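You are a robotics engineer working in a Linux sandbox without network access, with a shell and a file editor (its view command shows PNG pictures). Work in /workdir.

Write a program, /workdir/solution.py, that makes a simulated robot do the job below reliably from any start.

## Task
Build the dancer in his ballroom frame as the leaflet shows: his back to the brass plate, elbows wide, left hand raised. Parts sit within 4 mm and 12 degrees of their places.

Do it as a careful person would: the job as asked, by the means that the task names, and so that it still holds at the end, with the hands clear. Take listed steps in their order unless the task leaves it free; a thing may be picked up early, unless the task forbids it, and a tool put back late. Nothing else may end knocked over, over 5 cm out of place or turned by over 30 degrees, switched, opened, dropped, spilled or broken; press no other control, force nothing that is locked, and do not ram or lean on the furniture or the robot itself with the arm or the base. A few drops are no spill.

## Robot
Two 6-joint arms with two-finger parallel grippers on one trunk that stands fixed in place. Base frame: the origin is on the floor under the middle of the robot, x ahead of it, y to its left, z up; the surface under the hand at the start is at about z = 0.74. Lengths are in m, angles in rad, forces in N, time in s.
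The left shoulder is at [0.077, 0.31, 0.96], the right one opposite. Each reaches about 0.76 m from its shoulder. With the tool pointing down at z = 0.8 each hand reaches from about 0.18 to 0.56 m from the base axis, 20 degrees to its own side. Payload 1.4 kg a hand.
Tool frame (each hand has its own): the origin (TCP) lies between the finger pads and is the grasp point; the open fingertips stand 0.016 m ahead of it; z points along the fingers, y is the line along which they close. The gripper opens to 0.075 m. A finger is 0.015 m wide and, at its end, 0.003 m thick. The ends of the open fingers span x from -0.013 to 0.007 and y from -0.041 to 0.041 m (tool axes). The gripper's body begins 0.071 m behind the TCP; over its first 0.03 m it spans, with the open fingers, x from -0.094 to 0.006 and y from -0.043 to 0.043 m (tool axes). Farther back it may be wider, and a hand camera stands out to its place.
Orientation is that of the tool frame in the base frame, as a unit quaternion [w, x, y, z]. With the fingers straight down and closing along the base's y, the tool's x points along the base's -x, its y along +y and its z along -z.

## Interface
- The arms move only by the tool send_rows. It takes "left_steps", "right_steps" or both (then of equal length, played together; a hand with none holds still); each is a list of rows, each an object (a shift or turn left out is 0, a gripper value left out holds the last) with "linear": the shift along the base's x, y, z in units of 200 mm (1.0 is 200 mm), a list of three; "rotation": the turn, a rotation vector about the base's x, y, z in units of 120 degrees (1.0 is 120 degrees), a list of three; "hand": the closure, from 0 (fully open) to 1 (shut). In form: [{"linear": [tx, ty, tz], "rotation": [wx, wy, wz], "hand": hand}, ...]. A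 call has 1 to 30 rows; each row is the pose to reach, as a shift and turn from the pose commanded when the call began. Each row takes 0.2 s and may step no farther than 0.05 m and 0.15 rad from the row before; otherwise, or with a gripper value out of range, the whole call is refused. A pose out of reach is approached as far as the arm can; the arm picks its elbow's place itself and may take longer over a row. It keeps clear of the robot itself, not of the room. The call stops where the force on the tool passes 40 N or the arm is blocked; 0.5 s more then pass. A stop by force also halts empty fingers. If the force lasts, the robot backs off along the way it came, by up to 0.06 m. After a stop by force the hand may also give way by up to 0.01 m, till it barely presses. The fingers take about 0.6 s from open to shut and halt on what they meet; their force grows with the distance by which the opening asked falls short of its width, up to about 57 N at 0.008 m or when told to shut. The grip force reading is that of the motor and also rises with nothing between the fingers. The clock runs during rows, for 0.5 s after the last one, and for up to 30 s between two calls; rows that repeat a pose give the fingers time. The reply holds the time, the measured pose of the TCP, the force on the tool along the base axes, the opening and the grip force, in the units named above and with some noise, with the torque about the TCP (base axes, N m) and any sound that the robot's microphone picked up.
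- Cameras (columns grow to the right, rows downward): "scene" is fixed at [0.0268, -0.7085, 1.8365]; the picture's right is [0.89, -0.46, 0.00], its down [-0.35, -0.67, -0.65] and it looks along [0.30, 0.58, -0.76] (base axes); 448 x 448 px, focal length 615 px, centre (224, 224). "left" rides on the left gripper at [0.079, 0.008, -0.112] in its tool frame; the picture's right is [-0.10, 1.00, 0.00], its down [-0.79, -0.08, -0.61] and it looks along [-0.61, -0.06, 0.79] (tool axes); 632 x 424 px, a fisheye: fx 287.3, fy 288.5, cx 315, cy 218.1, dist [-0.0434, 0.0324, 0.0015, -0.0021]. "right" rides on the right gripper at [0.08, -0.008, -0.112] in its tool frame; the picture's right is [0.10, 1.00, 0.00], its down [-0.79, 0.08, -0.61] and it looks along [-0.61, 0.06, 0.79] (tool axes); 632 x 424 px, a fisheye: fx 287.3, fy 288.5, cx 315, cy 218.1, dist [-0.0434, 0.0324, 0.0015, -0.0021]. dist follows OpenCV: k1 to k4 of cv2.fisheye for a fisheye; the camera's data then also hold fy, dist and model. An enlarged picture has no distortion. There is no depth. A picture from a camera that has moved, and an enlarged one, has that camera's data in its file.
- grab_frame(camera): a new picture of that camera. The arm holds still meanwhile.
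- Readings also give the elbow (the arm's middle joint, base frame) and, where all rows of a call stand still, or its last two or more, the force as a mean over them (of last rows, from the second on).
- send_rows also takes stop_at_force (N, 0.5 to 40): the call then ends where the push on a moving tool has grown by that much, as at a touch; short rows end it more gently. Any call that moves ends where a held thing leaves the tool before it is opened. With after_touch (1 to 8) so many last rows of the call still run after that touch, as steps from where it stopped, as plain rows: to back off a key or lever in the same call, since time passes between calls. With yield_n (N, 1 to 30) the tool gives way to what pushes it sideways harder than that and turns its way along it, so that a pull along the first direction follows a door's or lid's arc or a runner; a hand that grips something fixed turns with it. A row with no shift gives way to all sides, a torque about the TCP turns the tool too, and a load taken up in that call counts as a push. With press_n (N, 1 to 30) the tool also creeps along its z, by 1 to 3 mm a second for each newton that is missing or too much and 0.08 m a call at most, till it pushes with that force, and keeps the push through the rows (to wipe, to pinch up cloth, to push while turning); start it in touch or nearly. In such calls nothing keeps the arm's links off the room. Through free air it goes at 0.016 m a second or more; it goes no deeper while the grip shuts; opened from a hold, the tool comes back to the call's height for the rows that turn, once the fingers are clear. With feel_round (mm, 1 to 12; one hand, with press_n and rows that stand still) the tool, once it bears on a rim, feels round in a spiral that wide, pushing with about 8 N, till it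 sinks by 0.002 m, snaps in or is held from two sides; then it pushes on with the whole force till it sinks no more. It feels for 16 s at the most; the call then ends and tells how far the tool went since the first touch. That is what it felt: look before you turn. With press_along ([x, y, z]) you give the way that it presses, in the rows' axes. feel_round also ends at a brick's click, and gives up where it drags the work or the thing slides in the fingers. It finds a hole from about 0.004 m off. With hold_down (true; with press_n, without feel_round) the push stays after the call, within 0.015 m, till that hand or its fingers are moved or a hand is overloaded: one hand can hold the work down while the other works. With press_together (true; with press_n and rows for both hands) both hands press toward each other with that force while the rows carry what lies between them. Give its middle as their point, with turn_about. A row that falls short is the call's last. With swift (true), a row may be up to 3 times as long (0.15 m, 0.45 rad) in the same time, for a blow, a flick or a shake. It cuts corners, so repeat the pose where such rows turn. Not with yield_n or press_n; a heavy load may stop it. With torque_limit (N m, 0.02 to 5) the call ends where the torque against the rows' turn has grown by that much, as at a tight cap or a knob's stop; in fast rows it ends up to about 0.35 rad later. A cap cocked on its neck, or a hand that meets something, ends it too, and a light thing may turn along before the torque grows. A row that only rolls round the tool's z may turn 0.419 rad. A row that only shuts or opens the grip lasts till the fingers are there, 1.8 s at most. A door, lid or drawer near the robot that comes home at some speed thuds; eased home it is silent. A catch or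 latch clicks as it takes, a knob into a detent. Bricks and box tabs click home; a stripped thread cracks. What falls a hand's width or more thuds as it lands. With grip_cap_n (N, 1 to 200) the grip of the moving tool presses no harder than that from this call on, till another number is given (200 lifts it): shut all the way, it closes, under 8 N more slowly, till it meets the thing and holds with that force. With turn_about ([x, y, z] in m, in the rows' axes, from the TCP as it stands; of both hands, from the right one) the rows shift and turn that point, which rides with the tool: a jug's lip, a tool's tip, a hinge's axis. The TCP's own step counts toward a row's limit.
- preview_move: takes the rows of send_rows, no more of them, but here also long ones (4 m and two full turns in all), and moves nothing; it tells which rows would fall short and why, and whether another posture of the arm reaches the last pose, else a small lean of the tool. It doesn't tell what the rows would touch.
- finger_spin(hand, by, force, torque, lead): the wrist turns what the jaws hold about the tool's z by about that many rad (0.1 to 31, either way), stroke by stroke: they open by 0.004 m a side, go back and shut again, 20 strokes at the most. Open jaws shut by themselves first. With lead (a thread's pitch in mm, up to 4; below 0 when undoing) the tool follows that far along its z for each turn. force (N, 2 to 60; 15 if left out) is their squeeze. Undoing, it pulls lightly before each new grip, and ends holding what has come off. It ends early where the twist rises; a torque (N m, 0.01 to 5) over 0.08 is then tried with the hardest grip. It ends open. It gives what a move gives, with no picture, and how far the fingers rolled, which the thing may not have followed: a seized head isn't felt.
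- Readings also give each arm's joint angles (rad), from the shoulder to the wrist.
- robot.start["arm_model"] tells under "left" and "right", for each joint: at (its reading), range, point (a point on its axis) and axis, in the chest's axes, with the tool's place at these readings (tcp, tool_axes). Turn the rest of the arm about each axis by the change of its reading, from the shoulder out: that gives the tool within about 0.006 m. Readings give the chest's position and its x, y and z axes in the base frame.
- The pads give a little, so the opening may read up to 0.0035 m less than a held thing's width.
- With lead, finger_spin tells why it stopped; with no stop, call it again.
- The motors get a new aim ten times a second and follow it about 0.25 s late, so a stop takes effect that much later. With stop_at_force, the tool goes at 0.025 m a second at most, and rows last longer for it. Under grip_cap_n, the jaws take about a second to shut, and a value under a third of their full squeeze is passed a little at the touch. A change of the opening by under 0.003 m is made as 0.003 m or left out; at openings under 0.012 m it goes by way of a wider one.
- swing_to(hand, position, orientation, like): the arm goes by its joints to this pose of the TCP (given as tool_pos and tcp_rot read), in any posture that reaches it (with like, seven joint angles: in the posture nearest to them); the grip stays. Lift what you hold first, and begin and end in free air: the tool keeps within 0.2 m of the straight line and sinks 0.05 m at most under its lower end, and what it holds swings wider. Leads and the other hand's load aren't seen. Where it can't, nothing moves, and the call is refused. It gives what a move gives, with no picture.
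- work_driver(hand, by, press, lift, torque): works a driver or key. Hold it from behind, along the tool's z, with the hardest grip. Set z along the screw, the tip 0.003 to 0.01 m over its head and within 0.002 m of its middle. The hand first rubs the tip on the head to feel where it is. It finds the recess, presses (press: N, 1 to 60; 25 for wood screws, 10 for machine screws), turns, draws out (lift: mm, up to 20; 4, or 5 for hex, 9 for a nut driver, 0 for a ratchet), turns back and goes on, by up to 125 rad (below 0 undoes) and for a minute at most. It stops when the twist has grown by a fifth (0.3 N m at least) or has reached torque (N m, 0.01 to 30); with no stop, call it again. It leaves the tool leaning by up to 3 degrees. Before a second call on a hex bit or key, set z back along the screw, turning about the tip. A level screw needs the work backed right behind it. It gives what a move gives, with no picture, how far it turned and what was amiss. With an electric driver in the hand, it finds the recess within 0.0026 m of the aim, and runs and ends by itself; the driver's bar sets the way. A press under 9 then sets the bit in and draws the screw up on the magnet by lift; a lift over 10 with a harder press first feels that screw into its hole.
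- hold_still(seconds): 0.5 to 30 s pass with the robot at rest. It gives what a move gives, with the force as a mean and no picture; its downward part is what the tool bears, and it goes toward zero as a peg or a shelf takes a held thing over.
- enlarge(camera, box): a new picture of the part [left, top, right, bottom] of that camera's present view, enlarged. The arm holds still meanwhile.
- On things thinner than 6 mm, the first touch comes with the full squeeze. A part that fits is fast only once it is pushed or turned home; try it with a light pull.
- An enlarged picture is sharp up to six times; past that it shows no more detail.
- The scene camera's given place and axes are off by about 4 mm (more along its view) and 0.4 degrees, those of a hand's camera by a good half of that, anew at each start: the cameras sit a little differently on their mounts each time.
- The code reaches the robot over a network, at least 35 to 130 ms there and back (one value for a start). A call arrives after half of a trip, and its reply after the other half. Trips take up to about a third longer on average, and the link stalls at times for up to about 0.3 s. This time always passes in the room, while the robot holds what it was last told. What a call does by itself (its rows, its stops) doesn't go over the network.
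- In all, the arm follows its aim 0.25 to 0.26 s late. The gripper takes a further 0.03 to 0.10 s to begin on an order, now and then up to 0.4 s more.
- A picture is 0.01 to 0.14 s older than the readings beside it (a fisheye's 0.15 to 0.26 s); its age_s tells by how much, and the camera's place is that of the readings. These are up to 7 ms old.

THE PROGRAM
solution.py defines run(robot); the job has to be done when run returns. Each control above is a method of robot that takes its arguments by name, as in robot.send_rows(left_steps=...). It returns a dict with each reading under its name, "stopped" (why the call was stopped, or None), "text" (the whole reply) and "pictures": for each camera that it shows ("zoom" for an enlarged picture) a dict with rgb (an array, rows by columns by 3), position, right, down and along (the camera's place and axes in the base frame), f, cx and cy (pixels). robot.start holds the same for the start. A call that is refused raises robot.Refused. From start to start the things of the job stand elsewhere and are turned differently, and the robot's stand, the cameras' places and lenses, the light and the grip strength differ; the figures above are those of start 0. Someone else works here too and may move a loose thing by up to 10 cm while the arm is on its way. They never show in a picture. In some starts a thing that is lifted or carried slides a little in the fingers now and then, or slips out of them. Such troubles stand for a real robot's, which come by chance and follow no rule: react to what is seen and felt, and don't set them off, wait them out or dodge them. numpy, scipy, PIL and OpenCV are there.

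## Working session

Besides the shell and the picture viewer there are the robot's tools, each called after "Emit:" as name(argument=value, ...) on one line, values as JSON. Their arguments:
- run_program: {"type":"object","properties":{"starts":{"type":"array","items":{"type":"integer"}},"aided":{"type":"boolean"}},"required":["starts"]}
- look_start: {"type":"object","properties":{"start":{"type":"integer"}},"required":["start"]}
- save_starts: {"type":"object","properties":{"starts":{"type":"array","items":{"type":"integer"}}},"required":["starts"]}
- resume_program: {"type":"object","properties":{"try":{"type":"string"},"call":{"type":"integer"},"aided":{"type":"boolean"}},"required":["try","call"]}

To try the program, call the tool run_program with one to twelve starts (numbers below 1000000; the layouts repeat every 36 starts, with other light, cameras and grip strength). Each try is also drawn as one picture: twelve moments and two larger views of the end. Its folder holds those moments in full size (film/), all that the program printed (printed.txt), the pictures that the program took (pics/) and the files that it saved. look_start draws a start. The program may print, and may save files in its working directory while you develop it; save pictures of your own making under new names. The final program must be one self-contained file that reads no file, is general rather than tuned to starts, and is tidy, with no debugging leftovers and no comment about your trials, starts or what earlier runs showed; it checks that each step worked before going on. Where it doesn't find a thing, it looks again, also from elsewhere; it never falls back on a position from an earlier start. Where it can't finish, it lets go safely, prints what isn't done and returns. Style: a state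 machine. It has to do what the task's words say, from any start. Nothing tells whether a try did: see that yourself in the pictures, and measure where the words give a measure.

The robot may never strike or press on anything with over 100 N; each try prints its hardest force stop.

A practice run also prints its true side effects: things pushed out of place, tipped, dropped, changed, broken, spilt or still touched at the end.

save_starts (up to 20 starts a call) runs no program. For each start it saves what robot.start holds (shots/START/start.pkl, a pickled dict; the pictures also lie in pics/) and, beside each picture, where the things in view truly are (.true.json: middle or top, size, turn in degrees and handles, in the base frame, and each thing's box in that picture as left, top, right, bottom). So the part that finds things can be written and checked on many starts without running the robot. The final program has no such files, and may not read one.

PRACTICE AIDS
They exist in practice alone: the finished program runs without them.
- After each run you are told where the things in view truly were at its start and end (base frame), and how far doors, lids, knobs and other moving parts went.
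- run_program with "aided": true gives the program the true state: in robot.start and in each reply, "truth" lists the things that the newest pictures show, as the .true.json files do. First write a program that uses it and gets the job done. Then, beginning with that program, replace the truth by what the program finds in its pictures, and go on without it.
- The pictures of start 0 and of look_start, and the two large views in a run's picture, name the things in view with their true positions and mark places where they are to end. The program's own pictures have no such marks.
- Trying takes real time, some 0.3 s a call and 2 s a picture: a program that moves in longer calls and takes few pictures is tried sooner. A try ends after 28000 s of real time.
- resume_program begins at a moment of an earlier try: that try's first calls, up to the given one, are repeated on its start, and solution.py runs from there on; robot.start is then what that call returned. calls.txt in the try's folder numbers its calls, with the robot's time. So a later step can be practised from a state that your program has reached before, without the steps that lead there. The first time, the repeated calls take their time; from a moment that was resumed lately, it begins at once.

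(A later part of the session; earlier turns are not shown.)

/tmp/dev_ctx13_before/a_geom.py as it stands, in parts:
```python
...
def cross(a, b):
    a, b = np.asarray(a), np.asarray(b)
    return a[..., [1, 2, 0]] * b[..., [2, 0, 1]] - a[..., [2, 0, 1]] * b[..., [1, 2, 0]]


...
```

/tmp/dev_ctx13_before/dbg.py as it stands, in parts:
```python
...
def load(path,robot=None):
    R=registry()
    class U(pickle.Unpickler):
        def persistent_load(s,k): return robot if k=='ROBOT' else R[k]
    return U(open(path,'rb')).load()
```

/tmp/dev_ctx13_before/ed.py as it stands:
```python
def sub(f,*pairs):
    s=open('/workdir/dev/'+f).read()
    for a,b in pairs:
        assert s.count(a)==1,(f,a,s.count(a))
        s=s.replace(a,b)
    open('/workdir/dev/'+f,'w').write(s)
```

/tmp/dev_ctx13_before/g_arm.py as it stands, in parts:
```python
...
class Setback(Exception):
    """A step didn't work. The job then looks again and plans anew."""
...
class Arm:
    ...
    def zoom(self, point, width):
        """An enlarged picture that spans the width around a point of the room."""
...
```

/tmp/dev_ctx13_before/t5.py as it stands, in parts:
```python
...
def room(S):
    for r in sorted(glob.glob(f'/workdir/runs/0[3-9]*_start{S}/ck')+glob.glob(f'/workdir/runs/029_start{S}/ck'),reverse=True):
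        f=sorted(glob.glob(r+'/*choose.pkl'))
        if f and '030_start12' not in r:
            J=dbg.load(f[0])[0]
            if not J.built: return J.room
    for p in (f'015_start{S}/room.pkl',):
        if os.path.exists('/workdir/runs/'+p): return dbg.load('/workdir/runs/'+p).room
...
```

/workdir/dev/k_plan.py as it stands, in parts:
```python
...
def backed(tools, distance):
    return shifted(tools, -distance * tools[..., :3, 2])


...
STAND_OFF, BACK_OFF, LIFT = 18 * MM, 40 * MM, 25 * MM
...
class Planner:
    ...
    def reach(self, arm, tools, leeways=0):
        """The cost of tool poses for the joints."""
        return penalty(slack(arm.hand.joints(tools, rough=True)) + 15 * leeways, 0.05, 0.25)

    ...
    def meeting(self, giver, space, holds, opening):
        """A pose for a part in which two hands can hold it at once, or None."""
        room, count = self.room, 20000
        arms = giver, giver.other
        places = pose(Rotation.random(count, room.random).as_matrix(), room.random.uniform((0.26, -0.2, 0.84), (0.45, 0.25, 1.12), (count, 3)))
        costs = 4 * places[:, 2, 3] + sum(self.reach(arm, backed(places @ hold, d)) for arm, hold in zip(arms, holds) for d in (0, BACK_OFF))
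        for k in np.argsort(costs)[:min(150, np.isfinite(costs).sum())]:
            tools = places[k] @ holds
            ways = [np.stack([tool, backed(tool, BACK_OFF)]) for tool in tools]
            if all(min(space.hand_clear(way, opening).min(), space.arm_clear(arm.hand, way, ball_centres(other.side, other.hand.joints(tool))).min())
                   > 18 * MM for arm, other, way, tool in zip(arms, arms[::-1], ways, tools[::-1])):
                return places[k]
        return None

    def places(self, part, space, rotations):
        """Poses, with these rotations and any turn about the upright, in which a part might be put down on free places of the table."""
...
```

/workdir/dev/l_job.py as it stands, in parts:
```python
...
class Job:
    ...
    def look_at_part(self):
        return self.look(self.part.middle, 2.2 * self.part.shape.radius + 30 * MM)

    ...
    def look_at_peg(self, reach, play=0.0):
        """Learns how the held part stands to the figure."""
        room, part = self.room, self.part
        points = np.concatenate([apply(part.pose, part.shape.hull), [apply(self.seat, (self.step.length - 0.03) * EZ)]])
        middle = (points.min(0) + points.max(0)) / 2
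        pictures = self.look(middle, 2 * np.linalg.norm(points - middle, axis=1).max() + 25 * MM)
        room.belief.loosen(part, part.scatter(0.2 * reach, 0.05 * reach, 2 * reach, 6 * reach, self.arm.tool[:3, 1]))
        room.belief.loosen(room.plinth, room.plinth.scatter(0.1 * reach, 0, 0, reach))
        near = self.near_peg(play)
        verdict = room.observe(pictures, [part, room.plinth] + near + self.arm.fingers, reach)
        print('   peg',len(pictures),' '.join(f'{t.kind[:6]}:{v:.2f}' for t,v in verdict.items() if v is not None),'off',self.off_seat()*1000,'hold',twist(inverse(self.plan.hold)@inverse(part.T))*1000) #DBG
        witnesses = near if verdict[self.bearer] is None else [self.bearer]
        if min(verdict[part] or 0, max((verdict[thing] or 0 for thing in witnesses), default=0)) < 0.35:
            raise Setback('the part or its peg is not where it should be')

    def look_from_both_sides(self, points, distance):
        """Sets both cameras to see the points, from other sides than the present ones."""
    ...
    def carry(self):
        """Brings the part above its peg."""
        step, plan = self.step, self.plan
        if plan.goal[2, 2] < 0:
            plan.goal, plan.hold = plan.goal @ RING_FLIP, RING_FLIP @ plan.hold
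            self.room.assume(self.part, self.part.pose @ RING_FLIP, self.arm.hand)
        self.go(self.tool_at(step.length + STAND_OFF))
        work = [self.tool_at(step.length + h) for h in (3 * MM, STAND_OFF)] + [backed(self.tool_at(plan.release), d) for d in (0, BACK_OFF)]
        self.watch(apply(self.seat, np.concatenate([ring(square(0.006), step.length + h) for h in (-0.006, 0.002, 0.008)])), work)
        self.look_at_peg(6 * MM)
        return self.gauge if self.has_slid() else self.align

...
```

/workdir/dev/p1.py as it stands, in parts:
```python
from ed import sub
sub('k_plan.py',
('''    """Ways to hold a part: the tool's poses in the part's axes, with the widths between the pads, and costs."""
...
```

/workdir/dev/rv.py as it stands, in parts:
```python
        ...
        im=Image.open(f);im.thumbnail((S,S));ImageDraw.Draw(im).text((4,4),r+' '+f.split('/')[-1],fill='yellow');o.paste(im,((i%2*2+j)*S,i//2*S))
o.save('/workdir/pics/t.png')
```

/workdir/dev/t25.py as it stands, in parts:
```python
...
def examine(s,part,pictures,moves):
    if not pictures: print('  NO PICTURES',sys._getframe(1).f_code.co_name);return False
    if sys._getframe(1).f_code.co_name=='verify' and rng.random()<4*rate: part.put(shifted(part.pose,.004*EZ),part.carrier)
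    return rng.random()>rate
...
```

```bash
cd /workdir; sed -n 470,575p runs/037_start17/log.txt | grep -v 'anchor' | awk '/feel/{n++; if(n%4) next} {print}' | cut -c1-190; echo; awk '/CARRY left shoe/{f=1} f{print} /seated/{if(f) exit}' runs/037_start14/log.txt | grep -v anchor | awk '/feel/{n++; if(n%4) next} {print}' | cut -c1-190
```

```text
[916 t=1649 real=3061 cpu=235 mem=407] GAUGE right scapula 
   examine 2 right scapula 0.76/109 0.75/109 2 best 0.76 moved [ 1.   0.6 -0.1 -6.2  1.8  4. ]
[919 t=1650 real=3066 cpu=235 mem=407] DECIDE right scapula 
[919 t=1650 real=3066 cpu=236 mem=407] PUT_DOWN right scapula right table c5.8 w37 rel0
   down [-0.1 -0.5  0.4  2.3  0.5 -3.4]
[930 t=1674 real=3102 cpu=237 mem=407] DECIDE right scapula 
[930 t=1674 real=3103 cpu=237 mem=407] APPROACH right scapula right seat c1.8 w36 rel15
   examine 2 right scapula 0.25/-8 0.54/65 0.55/70 0.46/47 0.26/-9 0.56/70 26 best 0.57 moved [ -2.9   1.2  -4.  -25.3  66.2 -64.8]
[942 t=1703 real=3138 cpu=240 mem=407] TAKE right scapula 
   width 35.8 35.1 miss [-0.1 -0.6 -0.5  0.8  0.7  2.8]
[949 t=1719 real=3157 cpu=240 mem=407] GAUGE right scapula 
   examine 2 right scapula 0.67/35 0.63/35 2 best 0.67 moved [  0.5   0.2  -0.2   6.9  11.4 -36.7]
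[952 t=1720 real=3162 cpu=240 mem=407] DECIDE right scapula 
[952 t=1720 real=3162 cpu=240 mem=407] CARRY right scapula right seat c0.8 w36 rel15
   peg 2 right :0.44 chest:0.76 left s:0.80 finger:0.84 finger:0.83 off [-0.   2.1 40.9  1.2  8.1 -5.9] hold [-0.3  0.1  0.7 -2.8  2.1 -4.5]
[964 t=1750 real=3218 cpu=243 mem=407] ALIGN right scapula 
   glided [ 1.1  0.5 31.6  1.9  5.  -0.5]
   peg 2 right :0.49 chest:0.77 left s:0.80 finger:0.84 finger:0.83 off [ 1.   0.9 31.5  1.8 11.3  1.8] hold [-0.3  0.1  0.8 -0.3 -1.9 -3.4]
   glided [-0.7  0.3 27.7  2.   4.2  0.9]
   peg 2 right :0.49 chest:0.74 left s:0.80 finger:0.86 finger:0.86 off [-0.7 -0.4 27.6  1.9  9.7 -0.9] hold [-0.4  0.   0.8 -2.4 -4.1 -4.9]
   glided [-1.   0.5 28.3  0.3  2.6  2.1]
   peg 2 right :0.49 chest:0.75 left s:0.83 finger:0.87 finger:0.83 off [-0.9  0.6 28.1 -1.   3.7  2.6] hold [-0.4  0.   0.9 -2.9 -3.7 -4. ]
[976 t=1764 real=3249 cpu=244 mem=407] THREAD right scapula 
   tap [  2.2   0.3   3.4   4.4 -22.3   4.3]
   feel [2. 0.] 3.0 1 [ 2.3  1.4 -1.1 -0.3  3.9 51. ]
   feel [2. 0.] -4.5 1 [  2.2  -0.2  -1.2   2.7   5.  -76.9]
   peg 2 right :0.51 chest:0.75 left s:0.90 finger:0.89 finger:0.84 off [ -1.2   0.1  23.5  -0.9  -1.9 -16.7] hold [-0.4 -0.   0.8 -3.4  0.5 -2.6]
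   tap [  3.7  -0.8   4.1   2.5 -27.5  -4.4]
   feel [0.6 3.2] 0.0 1 [  4.9   0.6   3.5  -1.8 -13.1  -1. ]
   feel [-3.   1.1] 3.0 1 [-1.8  0.3 -0.1 -1.6 -4.8 48.5]
   feel [-3.   1.1] 9.0 1 [ -1.1   0.1  -0.1  -1.6  -6.2 152.9]
   feel [-3.   1.1] -3.0 1 [ -1.7   0.3  -0.5  -0.2  -2.6 -53.5]
   feel [-3.   1.1] -9.0 1 [  -1.9   -0.6   -0.2   -3.9    0.8 -158. ]
   peg 2 right :0.47 chest:0.72 left s:0.87 finger:0.85 finger:0.84 off [ 2.2  1.  28.2  8.1 -4.6 14.6] hold [-0.5  0.1  0.7  0.7  7.6 -5. ]
   tap [  1.5   0.6   1.2   4.  -19.6   4.3]
   feel [1.5 0. ] 0.0 1 [ 1.   0.4  0.8 -0.1 -3.3 -2.7]
   feel [0.8 1.3] 4.5 1 [ 0.3  1.4 -1.   1.6  0.8 75.9]
   feel [0.8 1.3] 10.5 1 [  0.1   1.9  -0.8  -0.6   2.  183.7]
   feel [0.8 1.3] -4.5 1 [  0.1   1.6  -1.3  -0.9  -0.5 -79.4]
   feel [0.8 1.3] -10.5 1 [   0.3    0.1   -0.9   -3.4    1.1 -184.1]
   peg 2 right :0.49 chest:0.76 left s:0.86 finger:0.86 finger:0.84 off [ -0.5   1.5  27.3  -3.7  13.7 -15.6] hold [-0.4  0.1  0.7 -1.1 10.2 -5.4]
right scapula: the hole does not find the peg
[1044 t=1924 real=3931 cpu=245 mem=407] RECOVER right scapula 
   examine 2 right scapula 0.50/27 0.47/23 0.43/19 0.58/50 0.49/32 0.47/25 14 best 0.78 moved [   1.1    0.2   -2.5   25.4 -464.9   64.3]
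   unwedge True [   0.     0.     0.    20.5 -451.9   48.3]
   drawn plinth 0.6656907571307676 0.706340405405073 [-0.  -0.6 -0.5]
[1060 t=1945 real=3978 cpu=247 mem=407] GAUGE right scapula 
   examine 2 right scapula 0.85/63 0.86/64 2 best 0.85 moved [  0.9   0.   -1.1 -18.8  26.9 -18.2]
[1062 t=1945 real=3983 cpu=247 mem=407] DECIDE right scapula 
[1062 t=1945 real=3984 cpu=248 mem=407] PUT_DOWN right scapula right table c9.8 w36 rel0
   down [-0.8 -0.1  0.6  0.9  3.6 -1. ]
[1074 t=1974 real=4035 cpu=248 mem=407] DECIDE right scapula 
[1074 t=1974 real=4036 cpu=250 mem=407] APPROACH right scapula right seat c5.3 w37 rel15
   examine 2 right scapula 0.79/101 0.79/102 2 best 0.79 moved [ -0.1   0.8  -0.5  -5.9 -24.8  15.2]
[1084 t=1992 real=4063 cpu=252 mem=407] TAKE right scapula 
   width 36.7 35.7 miss [ 1.7 -0.9 -0.1  2.9  5.9 -0.9]
[1091 t=2007 real=4086 cpu=252 mem=407] GAUGE right scapula 
   examine 2 right scapula 0.73/81 0.78/91 2 best 0.78 moved [-3.   0.5  1.7 61.1  2.1 92.6]
[1094 t=2008 real=4091 cpu=252 mem=407] DECIDE right scapula 
[1094 t=2008 real=4091 cpu=252 mem=407] CARRY right scapula right seat c1.3 w36 rel15
   peg 2 right :0.71 chest:0.79 left s:0.69 finger:0.86 finger:0.83 off [  1.9  -1.3  41.   -2.   13.7 -17.5] hold [ -0.1   0.1   1.5 -12.3  -5.9  -1.3]
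[1104 t=2028 real=4131 cpu=254 mem=407] ALIGN right scapula 
   glided [-0.2 -1.2 31.3  1.4  5.6  2.1]
   peg 2 right :0.69 chest:0.76 left s:0.70 finger:0.90 finger:0.89 off [-0.2 -0.9 31.4  0.9  5.9 -1.7] hold [ -0.2   0.1   1.5 -12.5  -5.4  -2.5]
   glided [-0.4  0.  27.5  2.7  1.8  1.1]
   peg 2 right :0.68 chest:0.75 left s:0.63 finger:0.91 finger:0.89 off [-0.2 -1.  27.7  3.9  2.3 -1. ] hold [ -0.2   0.1   1.5 -13.9  -5.9  -4.7]
   glided [-0.2 -0.1 27.4  3.5  1.1 -0.1]
   peg 2 right :0.68 chest:0.76 left s:0.65 finger:0.91 finger:0.90 off [-0.4 -0.2 27.7  3.2  2.2 -0.9] hold [ -0.2   0.1   1.5 -13.8  -6.3  -4.8]

[178 t=232 real=550 cpu=60 mem=349] CARRY left shoe left seat c1.3 w21 rel24
   peg 2 shoe:0.66 plinth:0.85 finger:0.68 finger:0.81 off [ -0.1   0.4 163.3  79.4  -5.3   2.1] hold [ -0.7  -0.1  -0.2 -18.4  75.9  -3.4]
[189 t=254 real=597 cpu=61 mem=349] ALIGN left shoe 
   glided [ -0.2  -0.2 156.7   1.8   3.9   1.8]
   peg 2 shoe:0.58 plinth:0.88 finger:0.70 finger:0.81 off [  0.1  -0.2 157.2  27.6   1.3  -1.1] hold [ -1.2  -0.1   0.6 -21.7 101.6  -7.1]
   glided [  0.3  -0.7 151.5   0.5   0.8  -4.3]
   peg 2 shoe:0.58 plinth:0.88 finger:0.74 finger:0.83 off [  0.8   0.1 152.3  11.9  -2.4  -4.7] hold [ -1.2  -0.1   1.5 -25.3 112.   -9.6]
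   glided [  0.2   0.1 150.    1.7   3.1  -0.2]
   peg 2 shoe:0.56 plinth:0.88 finger:0.71 finger:0.85 off [  0.    0.1 150.3  10.9  -1.1  -5.4] hold [ -1.2  -0.1   1.9 -28.1 123.4 -13.5]
[201 t=269 real=631 cpu=61 mem=349] THREAD left shoe 
   tap [  0.2  -0.3   1.6 -16.6  -0.1  -0.2]
   feel [-1.   1.7] 0.0 1 [-0.3  0.4 -3.1 -3.7  1.7 -4.8]
   feel [-1.   1.7] -1.5 1 [ -0.1   1.8  -2.9  -2.4   1.9 -23.9]
   peg 2 shoe:0.60 plinth:0.89 finger:0.72 finger:0.83 off [  0.2   0.6 145.1  19.6   8.1  -7.6] hold [ -1.   -0.    2.3 -33.  130.7 -17.3]
   tap [  0.4  -0.3   1.9 -15.9  -3.6  -0.6]
   feel [3.2 0. ] 0.0 1 [ 0.1  0.4 -2.   2.  17.4 -5.2]
   feel [3.2 0. ] 6.0 1 [ 0.3  0.8 -2.1  6.4 11.5 93.3]
   feel [3.2 0. ] 12.0 1 [  0.3   0.9  -1.7   6.8  -4.2 183.8]
   feel [3.2 0. ] -6.0 1 [  -0.     0.4   -2.3    4.9   25.5 -101.8]
   feel [3.2 0. ] -12.0 1 [  -0.2    0.4   -1.9    6.    34.7 -193.4]
   peg 2 shoe:0.61 plinth:0.89 finger:0.72 finger:0.84 off [  0.3   0.9 147.9  16.8   7.6  -6.9] hold [ -0.9   0.    2.5 -33.3 139.3 -21. ]
   tap [  0.9   0.2   2.2 -12.7  -1.2   0.7]
   feel [1.5 0. ] 3.0 1 [-0.1  0.6 -1.2  5.6  8.6 45.4]
   feel [1.5 0. ] 9.0 1 [  0.1   0.7  -1.    6.5  -2.6 142.1]
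   feel [1.5 0. ] -3.0 1 [  0.5   1.9  -2.    9.5  12.5 -45.2]
   feel [1.5 0. ] -9.0 1 [   0.1    0.8   -1.9    5.2   19.9 -145.5]
   peg 2 shoe:0.58 plinth:0.89 finger:0.70 finger:0.80 off [  1.5   0.2 149.7   9.    3.4  -0.8] hold [ -0.9   0.1   2.3 -36.4 145.6 -25.3]
left shoe: the hole does not find the peg
[264 t=420 real=855 cpu=62 mem=349] RECOVER left shoe 
   examine 2 shoe 0.64/44 0.56/32 0.55/31 0.56/30 0.81/65 0.61/35 14 best 0.81 moved [  -0.5   -2.    -1.5 -147.9   35.7   20.8]
   unwedge True [   0.     0.     0.  -138.8   37.8   20.6]
   examine 2 shoe 0.82/60 0.78/56 2 best 0.82 moved [  0.2  -0.   -0.3   5.8 -18.7  -1.5]
   unwedge True [  0.    0.    0.   42.1 -20.9   5. ]
   drawn plinth 0.6609789269565355 0.6484413797037929 [-0.2  0.1  0.8]
[283 t=447 real=900 cpu=64 mem=349] GAUGE left shoe 
   examine 2 shoe 0.88/59 0.87/58 0.46/17 0.56/24 0.75/47 5 best 0.88 moved [ -0.2  -0.1  -1.1 -30.1   6.7  -4.7]
[285 t=447 real=903 cpu=64 mem=349] DECIDE left shoe 
[285 t=447 real=904 cpu=64 mem=349] CARRY left shoe left seat c3.3 w21 rel13
   peg 2 shoe:0.84 plinth:0.80 finger:0.83 finger:0.78 off [  0.4   1.4 168.2   7.8   7.   -4.9] hold [-0.5  0.1  1.   5.7  3.  -2.9]
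[294 t=459 real=930 cpu=65 mem=349] ALIGN left shoe 
   glided [ -1.7  -0.3 154.8   3.3   8.7  -2.1]
   peg 2 shoe:0.86 plinth:0.80 finger:0.81 finger:0.76 off [ -1.1   0.2 155.   -3.    5.1  -0.4] hold [-0.5  0.1  1.   1.8 -2.9 -4.3]
   glided [  1.    0.3 151.7   2.3   2.    0.3]
   peg 2 shoe:0.85 plinth:0.80 finger:0.80 finger:0.78 off [  0.9  -0.1 151.7  -1.9  -1.1  -0.2] hold [-0.5  0.1  1.  -1.9 -6.8 -4.6]
[302 t=469 real=956 cpu=65 mem=349] THREAD left shoe 
   tap [-0.4 -1.  -5.9 -3.2  5.6 -1. ]
   peg 2 shoe:0.89 plinth:0.78 finger:0.82 finger:0.76 off [  0.   -0.8 141.2  -1.3   5.6   0.5] hold [-0.5  0.   1.1 -2.3 -4.7 -4. ]
[309 t=485 real=985 cpu=66 mem=349] LOWER left shoe 
   light 20.4 9.5
   lowered [ -0.3  -0.7 124.8   1.2   5.5   3. ]
   lowered [ -0.2  -0.1 107.5   1.    2.6   3.5]
   lowered [-0.4 -0.6 92.1 -0.3  0.9  2.4]
   lowered [-0.2 -0.  74.8  2.4  3.8  3.4]
   lowered [-0.1  0.2 58.4 -0.2  4.   4.8]
   lowered [-0.3  0.1 40.4  1.1  5.1  3.2]
   lowered [-0.2 -0.1 23.2  2.3  3.5  3.5]
   lowered [-0.3  0.5 10.6  1.   1.9  0.9]
   examine 2 shoe 0.67/42 0.67/42 0.51/26 0.49/25 0.45/19 0.48/25 7 best 0.67 moved [ -0.   -0.8   0.1 -10.    3.9  -1.6]
   before letting go [  0.3  -1.7  10.2 -11.2  10.1   1.1]
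[324 t=529 real=1056 cpu=66 mem=349] VERIFY left shoe 
   examine 1 shoe 0.67/61 0.68/67 0.67/65 0.66/60 4 best 0.68 moved [  0.1  -0.4   1.5   1.6 -11.8   9.2]
   verify True [  0.1  -0.3   1.5   1.5 -10.    8.4]
   seated [ 0.1 -0.3  1.5  1.5 -3.   6.8] on plinth [-16.6  -7.8  18.5   1.5  -3.    6.8]
```

```bash
cd /workdir/dev; cat j_find.py
```

```text
from i_match import *


# ---------------------------------------------------------------- finding the things of the job

KIT = ['shoe', 'shoe', 'shin', 'shin', 'thigh', 'thigh', 'pelvis', 'waist ring', 'waist ring', 'chest', 'left scapula',
       'right scapula', 'upper arm', 'upper arm', 'raised forearm', 'level forearm', 'raised hand', 'level hand', 'neck ring', 'head']
KIT_AREA, WHOLE_AREA = np.array([(-0.17, -0.47), (0.23, 0.47)]), np.array([(-0.17, -0.58), (0.34, 0.58)])    # table axes
# Where things that haven't been found yet may be: parts, the plinth and the leaflet.
UNKNOWN = [Shape(block(GREY, (-220, 300), (-520, 520), (100, 110))), Shape(block(GREY, (-200, 200), (-200, 200), (110, 170))),
           Shape(Piece([ring([(140, 0), (300, 0), (450, 265), (290, 265)], y, axis=1) for y in (-520, -10)], PAPER))]


ROUND = ('shin', 'thigh', 'neck ring')    # only the hole tells how these are turned


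def variants(kind):
    """Moves, in a part's own axes, after which it looks much the same."""
    shape = SHAPES[kind]
    yaws = (0,) if kind in ROUND + ('pelvis', 'waist ring', 'left scapula', 'right scapula') else (0, np.pi)
    flips = (0,) if kind in ('pelvis', 'waist ring', 'left scapula', 'right scapula', 'chest', 'raised hand') else (0, np.pi)
    return [pose(about(2, yaw) @ about(0, flip), shape.middle) @ pose(position=-shape.middle) for flip in flips for yaw in yaws]


def keyed(kind, T, pictures):
    """The pose of a part, turned about its hole as the pictures show that hole where its outline tells little."""
    for _ in range(2 if kind in ROUND + ('head', 'raised forearm', 'raised hand') else 0):
        yaw = hole_turn(SHAPES[kind], T, pictures)
        if yaw is not None and (kind in ROUND or abs(yaw) < 20 * DEG):
            T = T @ pose(about(2, yaw))
    return T


class Finder:
    """Finds the table, the plinth, the leaflet and the parts."""

    def __init__(self, room):
        self.room, self.plinth_lost, self.overlooked = room, True, False
        self.greys = {arm: [] for arm in room.arms}

    def explain(self, pictures, without=()):
        """Masks what is known already."""
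        room, space = self.room, self.room.space()
        for picture in pictures:
            things = [(t.shape, t.pose) for t in room.things
                      if t.kind != 'mat' and t not in without and picture.may_show(t.shape, t.pose)]
            points = picture.explain(things, TABLE_HEIGHT + MAT_HEIGHT / 2)
            local = apply(inverse(room.table.T), points)[..., :2]
            on_table = ((local > TABLE_LOW + 0.01) & (local < TABLE_HIGH - 0.01)).all(-1)
            margin = 4 if picture.fisheye is None else 1
            picture.bare = ndimage.binary_erosion(picture.open, iterations=margin, border_value=1) \
                & on_table & (np.abs(space.off_mats(points)) > 8 * MM)

    def best_of(self, kind, shape, pictures, poses, reach):
        """Fits a large thing from several rough poses; gives the best fit's support and pose."""
        blockers = [(t.shape, t.chain) for t in self.room.things if t.kind not in ('mat', kind)]
        found = []
        for T in poses:
            node = Node(T, [0.02, 0.02, 0.002, 0.004, 0.004, 0.15])
            fit = Fit([(picture, [(shape, [node])], blockers) for picture in pictures if picture.may_show(shape, T)], ladder(reach))
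            share, count = fit.support()
            found.append((share * min(count / 100, 1), flat(node.T)))
            fit.undo()
        return max(found, key=lambda item: item[0])

    def find_table(self, pictures):
        """Places the table by its green mats; tells whether they were there."""
        room = self.room
        poses = flat_poses(pose(position=TABLE_HEIGHT * EZ), np.arange(0.22, 0.6, 0.008), np.arange(-0.06, 0.32, 0.008))
        points = np.concatenate([apply(mat.T, MAT.skin(0.02)[0][::3]) for mat in room.mats])
        for picture in pictures:
            picture.explain([(BEAM, np.eye(4))], TABLE_HEIGHT)
        room.table.T = poses[scan(pictures, poses, points, GREEN, np.ones(len(points))).argmax()]
        return min([self.anchor(arm, picture) for arm, picture in zip(room.arms, pictures)]) > 0.3

    def green_shift(self, picture, mat):
        """The level move that takes a mat to where a picture shows its green."""
        rims = [ring(np.concatenate([np.linspace(a, b, 9, endpoint=False) for a, b in zip(corners, np.roll(corners, 1, 0))]), MAT_HEIGHT)
                for corners in (square(*MAT_HALF + more) for more in np.array([-40, -20, -6, 6, 20]) * MM)]
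        points = apply(mat.pose, np.concatenate(rims))
        foot, steps = flat(picture.pose), np.arange(-10, 11) * 7 * MM
        moves = flat_poses(foot, steps, steps, np.arange(-3, 4) * 0.035) @ inverse(foot)
        shift, angle = gap(moves @ foot, foot)
        self.explain([picture])
        scores = scan([picture], moves, points, GREEN, np.repeat([1, 1, 1, -1, -1], len(rims[0])))
        seen = picture.open_at(picture.project(apply(moves, points))).sum(1)
        return moves[(scores / (seen + 40) - 0.3 * shift - 0.1 * angle).argmax()]

    def anchor(self, arm, picture):
        """Fits the mats, and with them the hand, to a whole picture; gives the best support.
        The farther mat counts only once both have been seen from above."""
        order, best = sorted(self.room.stands, key=lambda stands: np.linalg.norm(stands.carrier.middle - picture.pose[:3, 3])), 0
        for stands in order[:1 + self.overlooked]:
            mat = stands.carrier
            doubts = [(mat, mat.scatter(6 * MM, 0, 0, 0.02))] + [(arm.hand, np.diag(Hand.SPREAD ** 2) / 8)] * (best < 0.55)
            best = max(best, self.fit_mat(arm, picture, mat, stands, doubts))
        return best

    def fit_mat(self, arm, picture, mat, stands, doubts):
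        """Learns from a mat that fits well. Where it fits badly, a fit that begins from where its green shows
        is tried too, with the doubts (estimates and covariances) added."""
        room = self.room

        def support(nudges=()):
            fit = room.belief.propose(room.views([picture], [mat]), 0.015, nudges=nudges)
            share, count = fit.support()
            fit.undo()
            return share * min(count / 60, 1), count

        (plain, count), nudges, sure = support(), [], room.belief.P.copy()
        if plain < 0.6 and count > 40:
            nudges = [(arm.hand, inverse(self.green_shift(picture, mat)) @ arm.tool)]
            for estimate, doubt in doubts:
                room.belief.loosen(estimate, doubt)
            print('   anchor',arm.side,room.mats.index(mat),count,'%.2f %.2f'%(plain,support(nudges)[0]),(nudges[0][1]-arm.tool)[:2,3]*1000) #DBG
            if support(nudges)[0] < max(plain + 0.15, 0.55):
                room.belief.P, nudges = sure, []
        if plain < 0.45 and not nudges:
            return plain
        return room.observe([picture], [mat, stands], 0.015, nudges=nudges)[mat] or 0

    def overlook(self, arm):
        """Shows an arm both mats at once from above, which tells how they lie to each other."""
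        corners = np.concatenate([apply(mat.pose, ring(square(*MAT_HALF), MAT_HEIGHT + 1 * MM)) for mat in self.room.mats])
        if self.room.visit(arm, corners, 0.38, lambda ways: 8 * (1 - ways[:, 2])):
            self.overlooked = True
            self.take_stock(arm, [])

    def learn_grey(self, arm, picture):
        """Learns the table's colour in the arm's camera from a whole picture."""
        self.explain([picture])
        points = flat_poses(self.room.table.T, np.arange(-0.18, 0.18, 0.01), np.arange(-0.55, 0.55, 0.01))[:, :3, 3]
        pixels = picture.project(points[self.room.space().off_mats(points) > 0.015])
        pixels = pixels[picture.open_at(pixels)]
        if len(pixels) > 50:
            self.greys[arm].append(picture.sample(pixels[None], 1)[0] + arm.grey)
            arm.grey[:] = np.median(np.concatenate(self.greys[arm]), 0)

    def find_plinth(self, pictures):
        """The plinth's pose, from its brown top and its brass plate, or None."""
        self.explain(pictures, [self.room.plinth])
        x, y = grid(np.linspace(-96, 96, 13), np.linspace(-78, 78, 11))
        plate = np.linspace(-45, 45, 8)
        points = np.stack([np.append(x, plate), np.append(y, 0 * plate - 49), np.full(len(x) + 8, 16)], 1) * MM
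        inside = (np.abs(x) < 70) & (np.abs(y) < 55)
        outside = (np.abs(x) > 90) | (np.abs(y) > 70)
        paints, weights = np.repeat([BROWN, BRASS], [len(x), 8]), np.append(inside - 0.7 * outside, np.full(8, 4))
        poses = flat_poses(self.room.table.T, np.arange(-0.17, 0.2, 0.015), np.arange(-0.17, 0.18, 0.015))
        core = np.linalg.norm(points[:, :2], axis=1) < 0.06
        start = poses[scan(pictures, poses, points[core], BROWN, np.ones(core.sum())).argmax()]
        near = np.arange(-0.04, 0.041, 0.01)
        poses = flat_poses(start, near, near, np.arange(40) * 9 * DEG)
        share, T = self.best_of('plinth', PLINTH, pictures, poses[np.argsort(-scan(pictures, poses, points, paints, weights))[:3]], 0.015)
        plate_seen = scan(pictures, T[None], points[-8:], BRASS, np.ones(8))[0]
        return T if share > 0.4 and plate_seen > 1 else None

    def find_leaflet(self, pictures):
        """The leaflet's pose, from the white rim of its board, or None."""
        self.explain(pictures, [self.room.leaflet])
        up, across = np.linspace(8, 290, 12), np.linspace(-200, 200, 16)
        rims = [(np.concatenate([up, up, 0 * across + inset]), np.concatenate([0 * up + 212 - inset, 0 * up - 212 + inset, across]))
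                for inset in (8, -12)]
        along, y = np.concatenate(rims, 1)
        points = np.stack([along * 0.5, y, along * 0.866], 1) * MM
        poses = flat_poses(self.room.table.T, np.arange(0.14, 0.35, 0.01), np.arange(-0.34, -0.18, 0.01), np.arange(-18, 19, 3) * DEG)
        scores = scan(pictures, poses, points, PAPER, np.repeat([1, -0.6], len(y) // 2))
        share, T = self.best_of('leaflet', LEAFLET, pictures, poses[np.argsort(-scores)[:4]], 0.02)
        return T if share > 0.35 else None

    def sweep(self, arm, low, high, sides=3):
        """Enlarged and whole pictures that show the table between two corners (table axes) from several sides."""
        room = self.room
        cells = flat_poses(room.table.T, *[np.arange(a, b + 0.01, 0.04) for a, b in zip(low, high)])[:, :3, 3] + 0.02 * EZ
        cells = cells[cells[:, 0] > 0.172]
        near = np.linalg.norm(cells[:, None] - cells, axis=-1) < 0.1
        need, seen, pictures = np.full(len(cells), sides), [np.zeros_like(cells)], []
        for _ in range(5 * sides):
            for thing in filter(None, [room.basket, room.leaflet, room.plinth]):
                need[thing.shape.depth(apply(inverse(thing.pose), cells - 0.018 * EZ)) < 5 * MM] = 0
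            wants = near @ need.clip(0) ** 2 * (need > 0)
            if not wants.any() or (pictures and wants.max() < 3):
                break
            k = wants.argmax()
            wanted, before = near[k] & (need > 0), need.copy()
            earlier = np.array(seen)[:, k]
            if room.visit(arm, cells[wanted], 0.34, lambda ways: 3 * (0.85 - ways[:, 2]).clip(0) + crowding(ways, earlier, 0.5)):
                pictures.append(self.take_stock(arm, pictures))
                frame = pictures[-1]
                rays = frame.pose[:3, 3] - cells
                ways = unit(rays)
                good = frame.open_at(frame.project(cells)) & (ways[:, 2] > 0.6) & (np.linalg.norm(rays, axis=1) < 0.55) \
                    & (ways @ frame.pose[:3, 2] < -0.72) & (np.sum(np.array(seen) * ways, -1).max(0) < np.cos(0.25))
                while (counts := (near & good & (need > 0)).sum(1) * (1 + 0.5 * wanted)).max() > 3:
                    group = near[counts.argmax()] & good & (need > 0)
                    pictures.append(room.keep(room.snap(arm, (cells[group].min(0) + cells[group].max(0)) / 2, 0.24), arm))
                    shown = good & pictures[-1].contains(pictures[-1].project(cells), 40)
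                    seen.append(ways * shown[:, None])
                    need, good = need - shown, good & ~shown & ~group
            if (need == before)[wanted].mean() > 0.5:
                need -= wanted & (need == before)
        return pictures

    def shows_plinth(self, picture):
        """Whether the plinth's place is in plain view."""
        room = self.room
        points = apply(room.plinth.pose, ring(np.transpose(grid(*np.linspace(-PLINTH_HALF, PLINTH_HALF, 6).T)), PLINTH_HEIGHT + 1 * MM))
        covers = [(thing.shape, thing.pose) for thing in room.parts]
        shown = picture.contains(picture.project(points), 10) & ~picture.hidden(points, covers)
        return shown.mean() > 0.55 and unit(picture.pose[:3, 3] - points.mean(0))[2] > 0.4

    def look_at_plinth(self, arm):
        corners = apply(self.room.plinth.pose, ring(square(*PLINTH_HALF), PLINTH_HEIGHT + 1 * MM))
        if self.room.visit(arm, corners, 0.3, lambda ways: 3 * np.abs(ways[:, 2] - 0.7)):
            self.take_stock(arm, [])

    def take_stock(self, arm, earlier):
        """Takes a whole picture, which also tells of the hand, the plinth and the leaflet."""
        room = self.room
        picture = room.snap(arm)
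        self.learn_grey(arm, picture)
        self.anchor(arm, picture)
        room.observe([picture], arm.fingers, 3 * MM)
        seen = room.plinth is not None and (room.track(room.plinth, [picture]) if self.shows_plinth(picture) else None)
        if seen is False or (seen is None and self.plinth_lost):
            T = self.find_plinth([picture])
            room.plinth = room.replace(room.plinth, 'plinth', PLINTH, T)
            seen = T is not None and room.track(room.plinth, [picture])
        self.plinth_lost = self.plinth_lost if seen is None else not seen
        frames = [p for p in earlier if p.fisheye is not None][-2:] + [picture]
        if room.leaflet is None or room.track(room.leaflet, [picture]) is False:
            room.leaflet = room.replace(room.leaflet, 'leaflet', LEAFLET, self.find_leaflet(frames))
        self.explain([picture])
        return room.keep(picture, arm)

    def survey(self):
        """Finds the table and all that is on it."""
        room = self.room
        pictures = [arm.frame() for arm in room.arms]
        for arm, picture in zip(room.arms, pictures):
            room.observe([picture], arm.fingers, 3 * MM)
        if not self.find_table(pictures):
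            self.look_for_table()
        self.comb(*KIT_AREA)

    def look_for_table(self):
        room = self.room
        for attempt in range(3):
            for arm in room.arms:
                arm.follow([REST[arm.side] * [1 - 0.6 * attempt, 1, 1, 1.2, 1, 1]])
            if self.find_table([room.snap(arm) for arm in room.arms]):
                return
        raise Setback('the table is not to be seen')

    @property
    def missing(self):
        """The kinds of the parts whose places aren't known."""
        kinds = list(KIT)
        for part in self.room.parts:
            kinds.remove(part.kind)
        return kinds

    def comb(self, low, high):
        """Looks over the table between two corners (table axes), checks the parts known there, and finds missing ones."""
        room, pictures = self.room, []
        low, high = np.clip([low, high], *WHOLE_AREA)
        unknown = UNKNOWN[:1] + UNKNOWN[1:2] * self.plinth_lost + UNKNOWN[2:] * (room.leaflet is None)
        if room.plinth:
            room.dismiss(room.arms[0])
            room.dismiss(room.arms[1])
        try:
            room.unknown = [Thing('unknown', shape, np.eye(4), room.table) for shape in unknown]
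            for arm, (a, b) in zip(room.arms, ((max(low[1], 0.03), high[1]), (low[1], min(high[1], -0.03)))):
                if a < b:
                    room.park(arm.other)
                    if not room.parts:
                        self.overlook(arm)
                    pictures += self.sweep(arm, (low[0], a), (high[0], b))
        finally:
            room.unknown = []
        if pictures:
            self.check(pictures)
            self.search(pictures, self.missing, low - (0.015, 0.05), high + 0.05)

    def check(self, pictures):
        """Forgets the loose parts that the pictures don't show in their places."""
        room = self.room
        for part in room.loose:
            if any(picture.may_show(part.shape, part.pose) for picture in pictures):
                self.explain(pictures, [part])
                chosen = self.clearest(pictures, part.middle * [1, 1, 0] + (TABLE_HEIGHT + MAT_HEIGHT) * EZ, part.shape.radius)
                if len(chosen) > 2 and self.match(part, part.pose, chosen, 0.8).share < 0.5:
                    print('   gone',part.kind,part.middle*1000) #DBG
                    room.remove(part)

    def match(self, part, T, pictures, play, space=None):
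        """A known part fitted to pictures from a pose."""
        blockers = [(t.shape, t.chain) for t in self.room.things if t.kind != 'mat' and t is not part]
        return Match(part.shape, T, pictures, blockers, space, play)

    def spots(self, pictures, kinds, low, high, attempt):
        """For each kind, the places between two corners (table axes) where such a part is likeliest."""
        room, cell = self.room, 3 * MM
        axes = [np.arange(a, b, cell) for a, b in zip(low, high)]
        ground = flat_poses(room.table.T, *axes)[:, :3, 3]
        ground[:, 2] = room.space().ground(ground, 0)
        levels = np.array([6, 16, 32, 55]) * MM
        volume = evidence(pictures, (ground + levels[:, None, None] * EZ).reshape(-1, 3)).reshape(4, len(axes[0]), len(axes[1]), -1)
        behind = apply(inverse(room.leaflet.pose), ground) if room.leaflet else -ground
        volume[:, ((ground[:, 0] < 0.16) | ((behind[:, 0] > 0) & (np.abs(behind[:, 1]) < 0.21))).reshape(volume.shape[1:3])] = 0
        found = {}
        for kind in dict.fromkeys(kinds):
            shape = SHAPES[kind]
            own = np.isin(PART_PAINTS, [piece.colour for piece in shape.pieces if piece.radius > 0.3 * shape.radius])
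            layers = volume[..., own].sum(-1)
            plan = ndimage.gaussian_filter(layers[:2].sum(0) + 0.7 * layers[2:].sum(0), shape.radius / 4 / cell)
            peaks = np.flatnonzero((plan == ndimage.maximum_filter(plan, int(shape.radius / cell / 2) * 2 + 1)) & (plan > 0.12))
            rivals = sum(SHAPES[other].pieces[0].colour == shape.pieces[0].colour for other in kinds)
            found[kind] = ground[peaks[np.argsort(-plan.ravel()[peaks])[:rivals + 3 + 2 * attempt]]]
        return found

    def clearest(self, pictures, spot, radius, count=4):
        """The pictures that show a place best, from differing sides."""
        points = spot + np.concatenate([ring(oval(radius, radius, count=8), z) for z in (0.004, radius)]) * [0.7, 0.7, 1]
        ways = unit(np.array([picture.pose[:3, 3] for picture in pictures]) - spot)
        worth = np.array([picture.open_at(picture.project(points)).mean() ** 2
                          * min(picture.scale(apply(inverse(picture.pose), spot)) / 2000, 1) for picture in pictures])
        chosen = []
        while len(chosen) < count and worth.max() > 0.08:
            k = worth.argmax()
            chosen.append(pictures[k])
            worth *= (np.arccos((ways @ ways[k]).clip(-1, 1)) / 0.3).clip(0.1, 1)
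            worth[k] = 0
        return chosen

    def search(self, pictures, kinds, low, high):
        """Looks for parts of these kinds between two corners; adds those that it finds to the room."""
        room, kinds = self.room, list(kinds)
        for attempt in range(4 if kinds else 0):
            self.explain(pictures, [room.plinth] if attempt > 1 else [])
            space = room.space()
            blockers = [(t.shape, t.chain) for t in room.things if t.kind != 'mat']
            matches = []
            for kind, spots in self.spots(pictures, kinds, low, high, attempt).items():
                shape, rough = SHAPES[kind], []
                for spot in spots:
                    chosen = self.clearest(pictures, spot, shape.radius)
                    lifts = np.arange(0, 9 if attempt < 2 else 50, 4) * MM
                    rough += [(*guess, chosen) for guess in guesses(shape, chosen, spot, space, lifts, 4)] if chosen else []
                rough.sort(key=lambda guess: -guess[0])
                matches += [(kind, Match(shape, T, chosen, blockers, space)) for _, T, chosen in rough[:(6 + 3 * attempt) * kinds.count(kind)]]
            new = []
            for kind, match in sorted(matches, key=lambda item: -item[1].score):
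                least = 0.64 - 0.035 * attempt - 0.07 * (kind == 'head')
                if kind in kinds and match.share > least and match.score > 0 and not any(overlap(match.shape, match.T, t) for t in new):
                    match = self.polish(kind, match, space)
                    new.append(room.add(kind, match.shape, keyed(kind, match.T, match.pictures), PLAY))
                    print('   found',kind,'attempt',attempt,'share %.2f'%match.share,new[-1].middle*1000) #DBG
                    kinds.remove(kind)
            room.parts += new
            if not kinds:
                break

    def examine(self, part, pictures, moves):
        """Settles the pose of a part from pictures of this moment; False if it isn't there.
        moves: other poses to try, in its own axes."""
        if not pictures:
            return False
        room, holder = self.room, self.room.holder(part)
        fingers = [finger for arm in room.arms for finger in arm.fingers]
        self.explain(pictures, [part])
        room.observe(pictures, fingers, 3 * MM)
        space = None if holder else room.space(without=[part])
        matches = [self.match(part, part.pose, pictures, 0.25, space)]
        matches += [self.match(part, part.pose @ move, pictures, 0.8, space) for move in moves]
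        pivot = holder.tool if holder else pose(about(0, np.pi / 2), part.middle)
        spread = np.array([3 * MM, 0, 3 * MM, 0.15, 0.3, 0.15] if holder else [4 * MM, 0, 4 * MM, 0.05, 0.3, 0.05])
        widths = [] if part.carrier is room.plinth else [0.7, 1, 1.6] if holder else [0.7, 1]
        for width, enough in zip(widths, (0.65, 0.6, 0.6)):
            if max(match.share for match in matches) < enough:
                matches += [self.match(part, pivot @ untwist(slide) @ inverse(pivot) @ part.pose, pictures, 1.0, space)
                            for slide in room.random.normal(size=(12, 6)) * spread * width]
        best = max(matches, key=lambda match: match.score + 0.04 * abs(match.score) * matches[:2].count(match) * (1 + (match is matches[0])))
        print('   examine',len(pictures),part.kind,' '.join(f'{m.share:.2f}/{m.score:.0f}' for m in matches[:6]),len(matches),f'best {best.share:.2f}','moved',twist(inverse(part.pose)@best.T)*1000) #DBG
        if best.share < 0.45:
            return False
        room.assume(part, best.T if part.carrier is room.plinth else keyed(part.kind, best.T, pictures), part.carrier)
        return (room.observe(pictures, [part] + fingers, 2.5 * MM)[part] or 0) > 0.4

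    def polish(self, kind, match, space):
        """Tries the poses that look much like a match."""
        tried = [Match(match.shape, match.T @ move, match.pictures, match.blockers, space, 0.6) for move in variants(kind)]
        return max(tried + [match], key=lambda m: m.score)


def crowding(ways, earlier, width):
    """A cost for directions of view that lie near earlier ones."""
    return 2 * (1 - np.arccos((ways @ np.reshape(earlier, (-1, 3)).T).clip(-1, 1)) / width).clip(0).sum(1)


def overlap(shape, T, thing):
    """Whether a shape in a pose takes up the room of a thing."""
    points = apply(inverse(thing.pose) @ T, shape.skin(shape.radius / 8)[0])
    back = apply(inverse(T) @ thing.pose, thing.shape.skin(thing.shape.radius / 8)[0])
    return max((thing.shape.distance(points) < 1 * MM).mean(), (shape.distance(back) < 1 * MM).mean()) > 0.08
```

```bash
cd /workdir/dev; python - <<'EOF'
from ed import sub
sub('l_job.py',('''        """Learns how the held part stands to the figure."""''','''        """Learns how the held part stands to the figure; gives how well the part fits the pictures."""'''),
("""            raise Setback('the part or its peg is not where it should be')
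""","""            raise Setback('the part or its peg is not where it should be')
        return verdict[part]
"""),("""        self.look_at_peg(6 * MM)
""","""        if self.look_at_peg(6 * MM) < 0.7:
            self.finder.examine(self.part, self.look_at_part(), [np.eye(4)])
"""))
sub('k_plan.py',("""        costs = 4 * places[:, 2, 3] + sum(self.reach(arm, backed(places @ hold, d)) for arm, hold in zip(arms, holds) for d in (0, BACK_OFF))
""","""        costs = 4 * places[:, 2, 3] + 15 * (room.table.T[0, 3] + TABLE_LOW[0] + 0.1 - places[:, 0, 3]).clip(0)    # low, and well over the table
        costs += sum(self.reach(arm, backed(places @ hold, d)) for arm, hold in zip(arms, holds) for d in (0, BACK_OFF))
"""))
EOF
cd /workdir; for k in 'neck ring' shin thigh; do echo "== $k"; for r in runs/037_start* runs/033_start[1247]; do echo -n "${r:5} "; grep -A1 "GAUGE.*$k\|APPROACH.*$k" $r/log.txt | grep "examine . $k" | sed "s/.*$k //; s/ best.*//" | awk '{split($2,a,"/");split($3,b,"/");printf "%s:%s ",a[2],b[2]}'; echo; done; done; cat runs/037_start13/pics/1985_zoom.json
```

```text
== neck ring
037_start10 35:28 39:33 
037_start11 55:32 33:25 
037_start12 69:47 31:23 
037_start13 72:50 40:32 
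037_start14 23:34 30:25 
037_start17 62:40 31:24 
037_start8 53:36 35:28 
037_start9 71:47 34:24 
033_start1 31:22 
033_start2 77:49 
033_start4 72:50 37:27 
033_start7 43:31 
== shin
037_start10 72:35 57:29 98:41 65:19 
037_start11 78:11 69:34 93:28 67:28 
037_start12 78:23 64:20 72:26 80:45 
037_start13 95:31 79:33 72:40 
037_start14 81:18 65:15 108:27 75:31 
037_start17 84:42 62:25 106:27 70:24 
037_start8 91:25 66:28 92:34 84:42 
037_start9 85:17 69:24 72:11 63:25 
033_start1 84:42 70:23 
033_start2 72:38 65:32 
033_start4 105:40 92:37 86:35 
033_start7 76:43 80:34 
== thigh
037_start10 73:24 91:64 79:19 76:40 
037_start11 71:2 61:30 94:16 75:21 
037_start12 57:22 41:20 27:22 
037_start13 97:22 70:32 107:32 77:31 
037_start14 63:2 66:16 84:3 85:45 
037_start17 115:27 97:44 42:5 93:27 
037_start8 102:24 90:41 95:22 80:17 
037_start9 81:30 81:20 83:34 
033_start1 104:-2 98:24 82:42 
033_start2 85:49 80:43 
033_start4 77:34 77:46 
033_start7 91:36 99:4 82:28 
{"position": [0.2861, 0.3919, 1.1203], "right": [0.8497, 0.5272, -0.003], "down": [-0.0294, 0.0531, 0.9981], "along": [0.5264, -0.848, 0.0607], "f": 458.3, "cx": 403.8, "cy": 609.3, "age_s": 0.195}
```

```bash
cd /workdir; cat > dev/nr.py <<'EOF'
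"""nr.py RUN_startS:x,y,z ... upright crops of a point from the sharpest late, level zooms -> pics/t.png. env: LAST (pictures), W (m), N"""
import sys,glob,json,os,cv2,numpy as np
LAST,W,N,S=int(os.environ.get('LAST',30)),float(os.environ.get('W',.07)),int(os.environ.get('N',2)),int(os.environ.get('S',320))
SKIP=int(os.environ.get('SKIP',0))
tiles=[]
for a in sys.argv[1:]:
    run,p=a.split(':');p=np.array(eval(p))
    fs=sorted(glob.glob(f'/workdir/runs/{run}/pics/*zoom.json'),key=lambda f:int(f.split('/')[-1].split('_')[0]));fs=fs[-LAST:len(fs)-SKIP];c=[]
    for f in fs:
        j=json.load(open(f));R=np.array([j['right'],j['down'],j['along']]);d=p-j['position'];l=R@d
        if l[2]<=0: continue
        u=l[:2]/l[2]*j['f']+[j['cx'],j['cy']];im=cv2.imread(f[:-4]+'png');h,w=im.shape[:2]
        if not(40<u[0]<w-40 and 40<u[1]<h-40): continue
        c.append((min(j['f']/l[2],1800/np.linalg.norm(d))*(1-(d[2]/np.linalg.norm(d))**2)**2,f,j,R,d,im))
    c.sort(key=lambda x:-x[0])
    for k in range(N):
        if k>=len(c): tiles.append(np.zeros((S,S,3),np.uint8));continue
        _,f,j,R,d,im=c[k];z=d/np.linalg.norm(d);x=np.cross(z,[0,0,1]);x/=np.linalg.norm(x);y=np.cross(z,x)
        g=(np.arange(S)-S/2)/S*W;P=d+g[None,:,None]*x+g[:,None,None]*y;L=P@R.T;U=(L[...,:2]/L[...,2:]*j['f']+[j['cx'],j['cy']]).astype(np.float32)
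        t=cv2.remap(im,U[...,0],U[...,1],cv2.INTER_CUBIC);t=(255*(t/255.)**.75).astype(np.uint8);cv2.putText(t,run[4:]+' '+f.split('/')[-1][:4],(3,14),0,.45,(0,255,255),1);tiles.append(t)
K=int(os.environ.get('K',4))
while len(tiles)%K: tiles.append(tiles[0]*0)
cv2.imwrite('/workdir/pics/t.png',np.vstack([np.hstack(tiles[k:k+K]) for k in range(0,len(tiles),K)]))
EOF
W=0.085 S=400 LAST=20 python dev/nr.py 037_start8:0.369,0.21,1.015 037_start9:0.404,0.086,1.015 037_start10:0.341,0.07,1.015 037_start11:0.474,0.176,1.015 037_start12:0.421,0.204,1.015 037_start13:0.413,0.131,1.015 037_start14:0.471,0.124,1.015 037_start17:0.356,0.136,1.015
```

```text
(no output)
```

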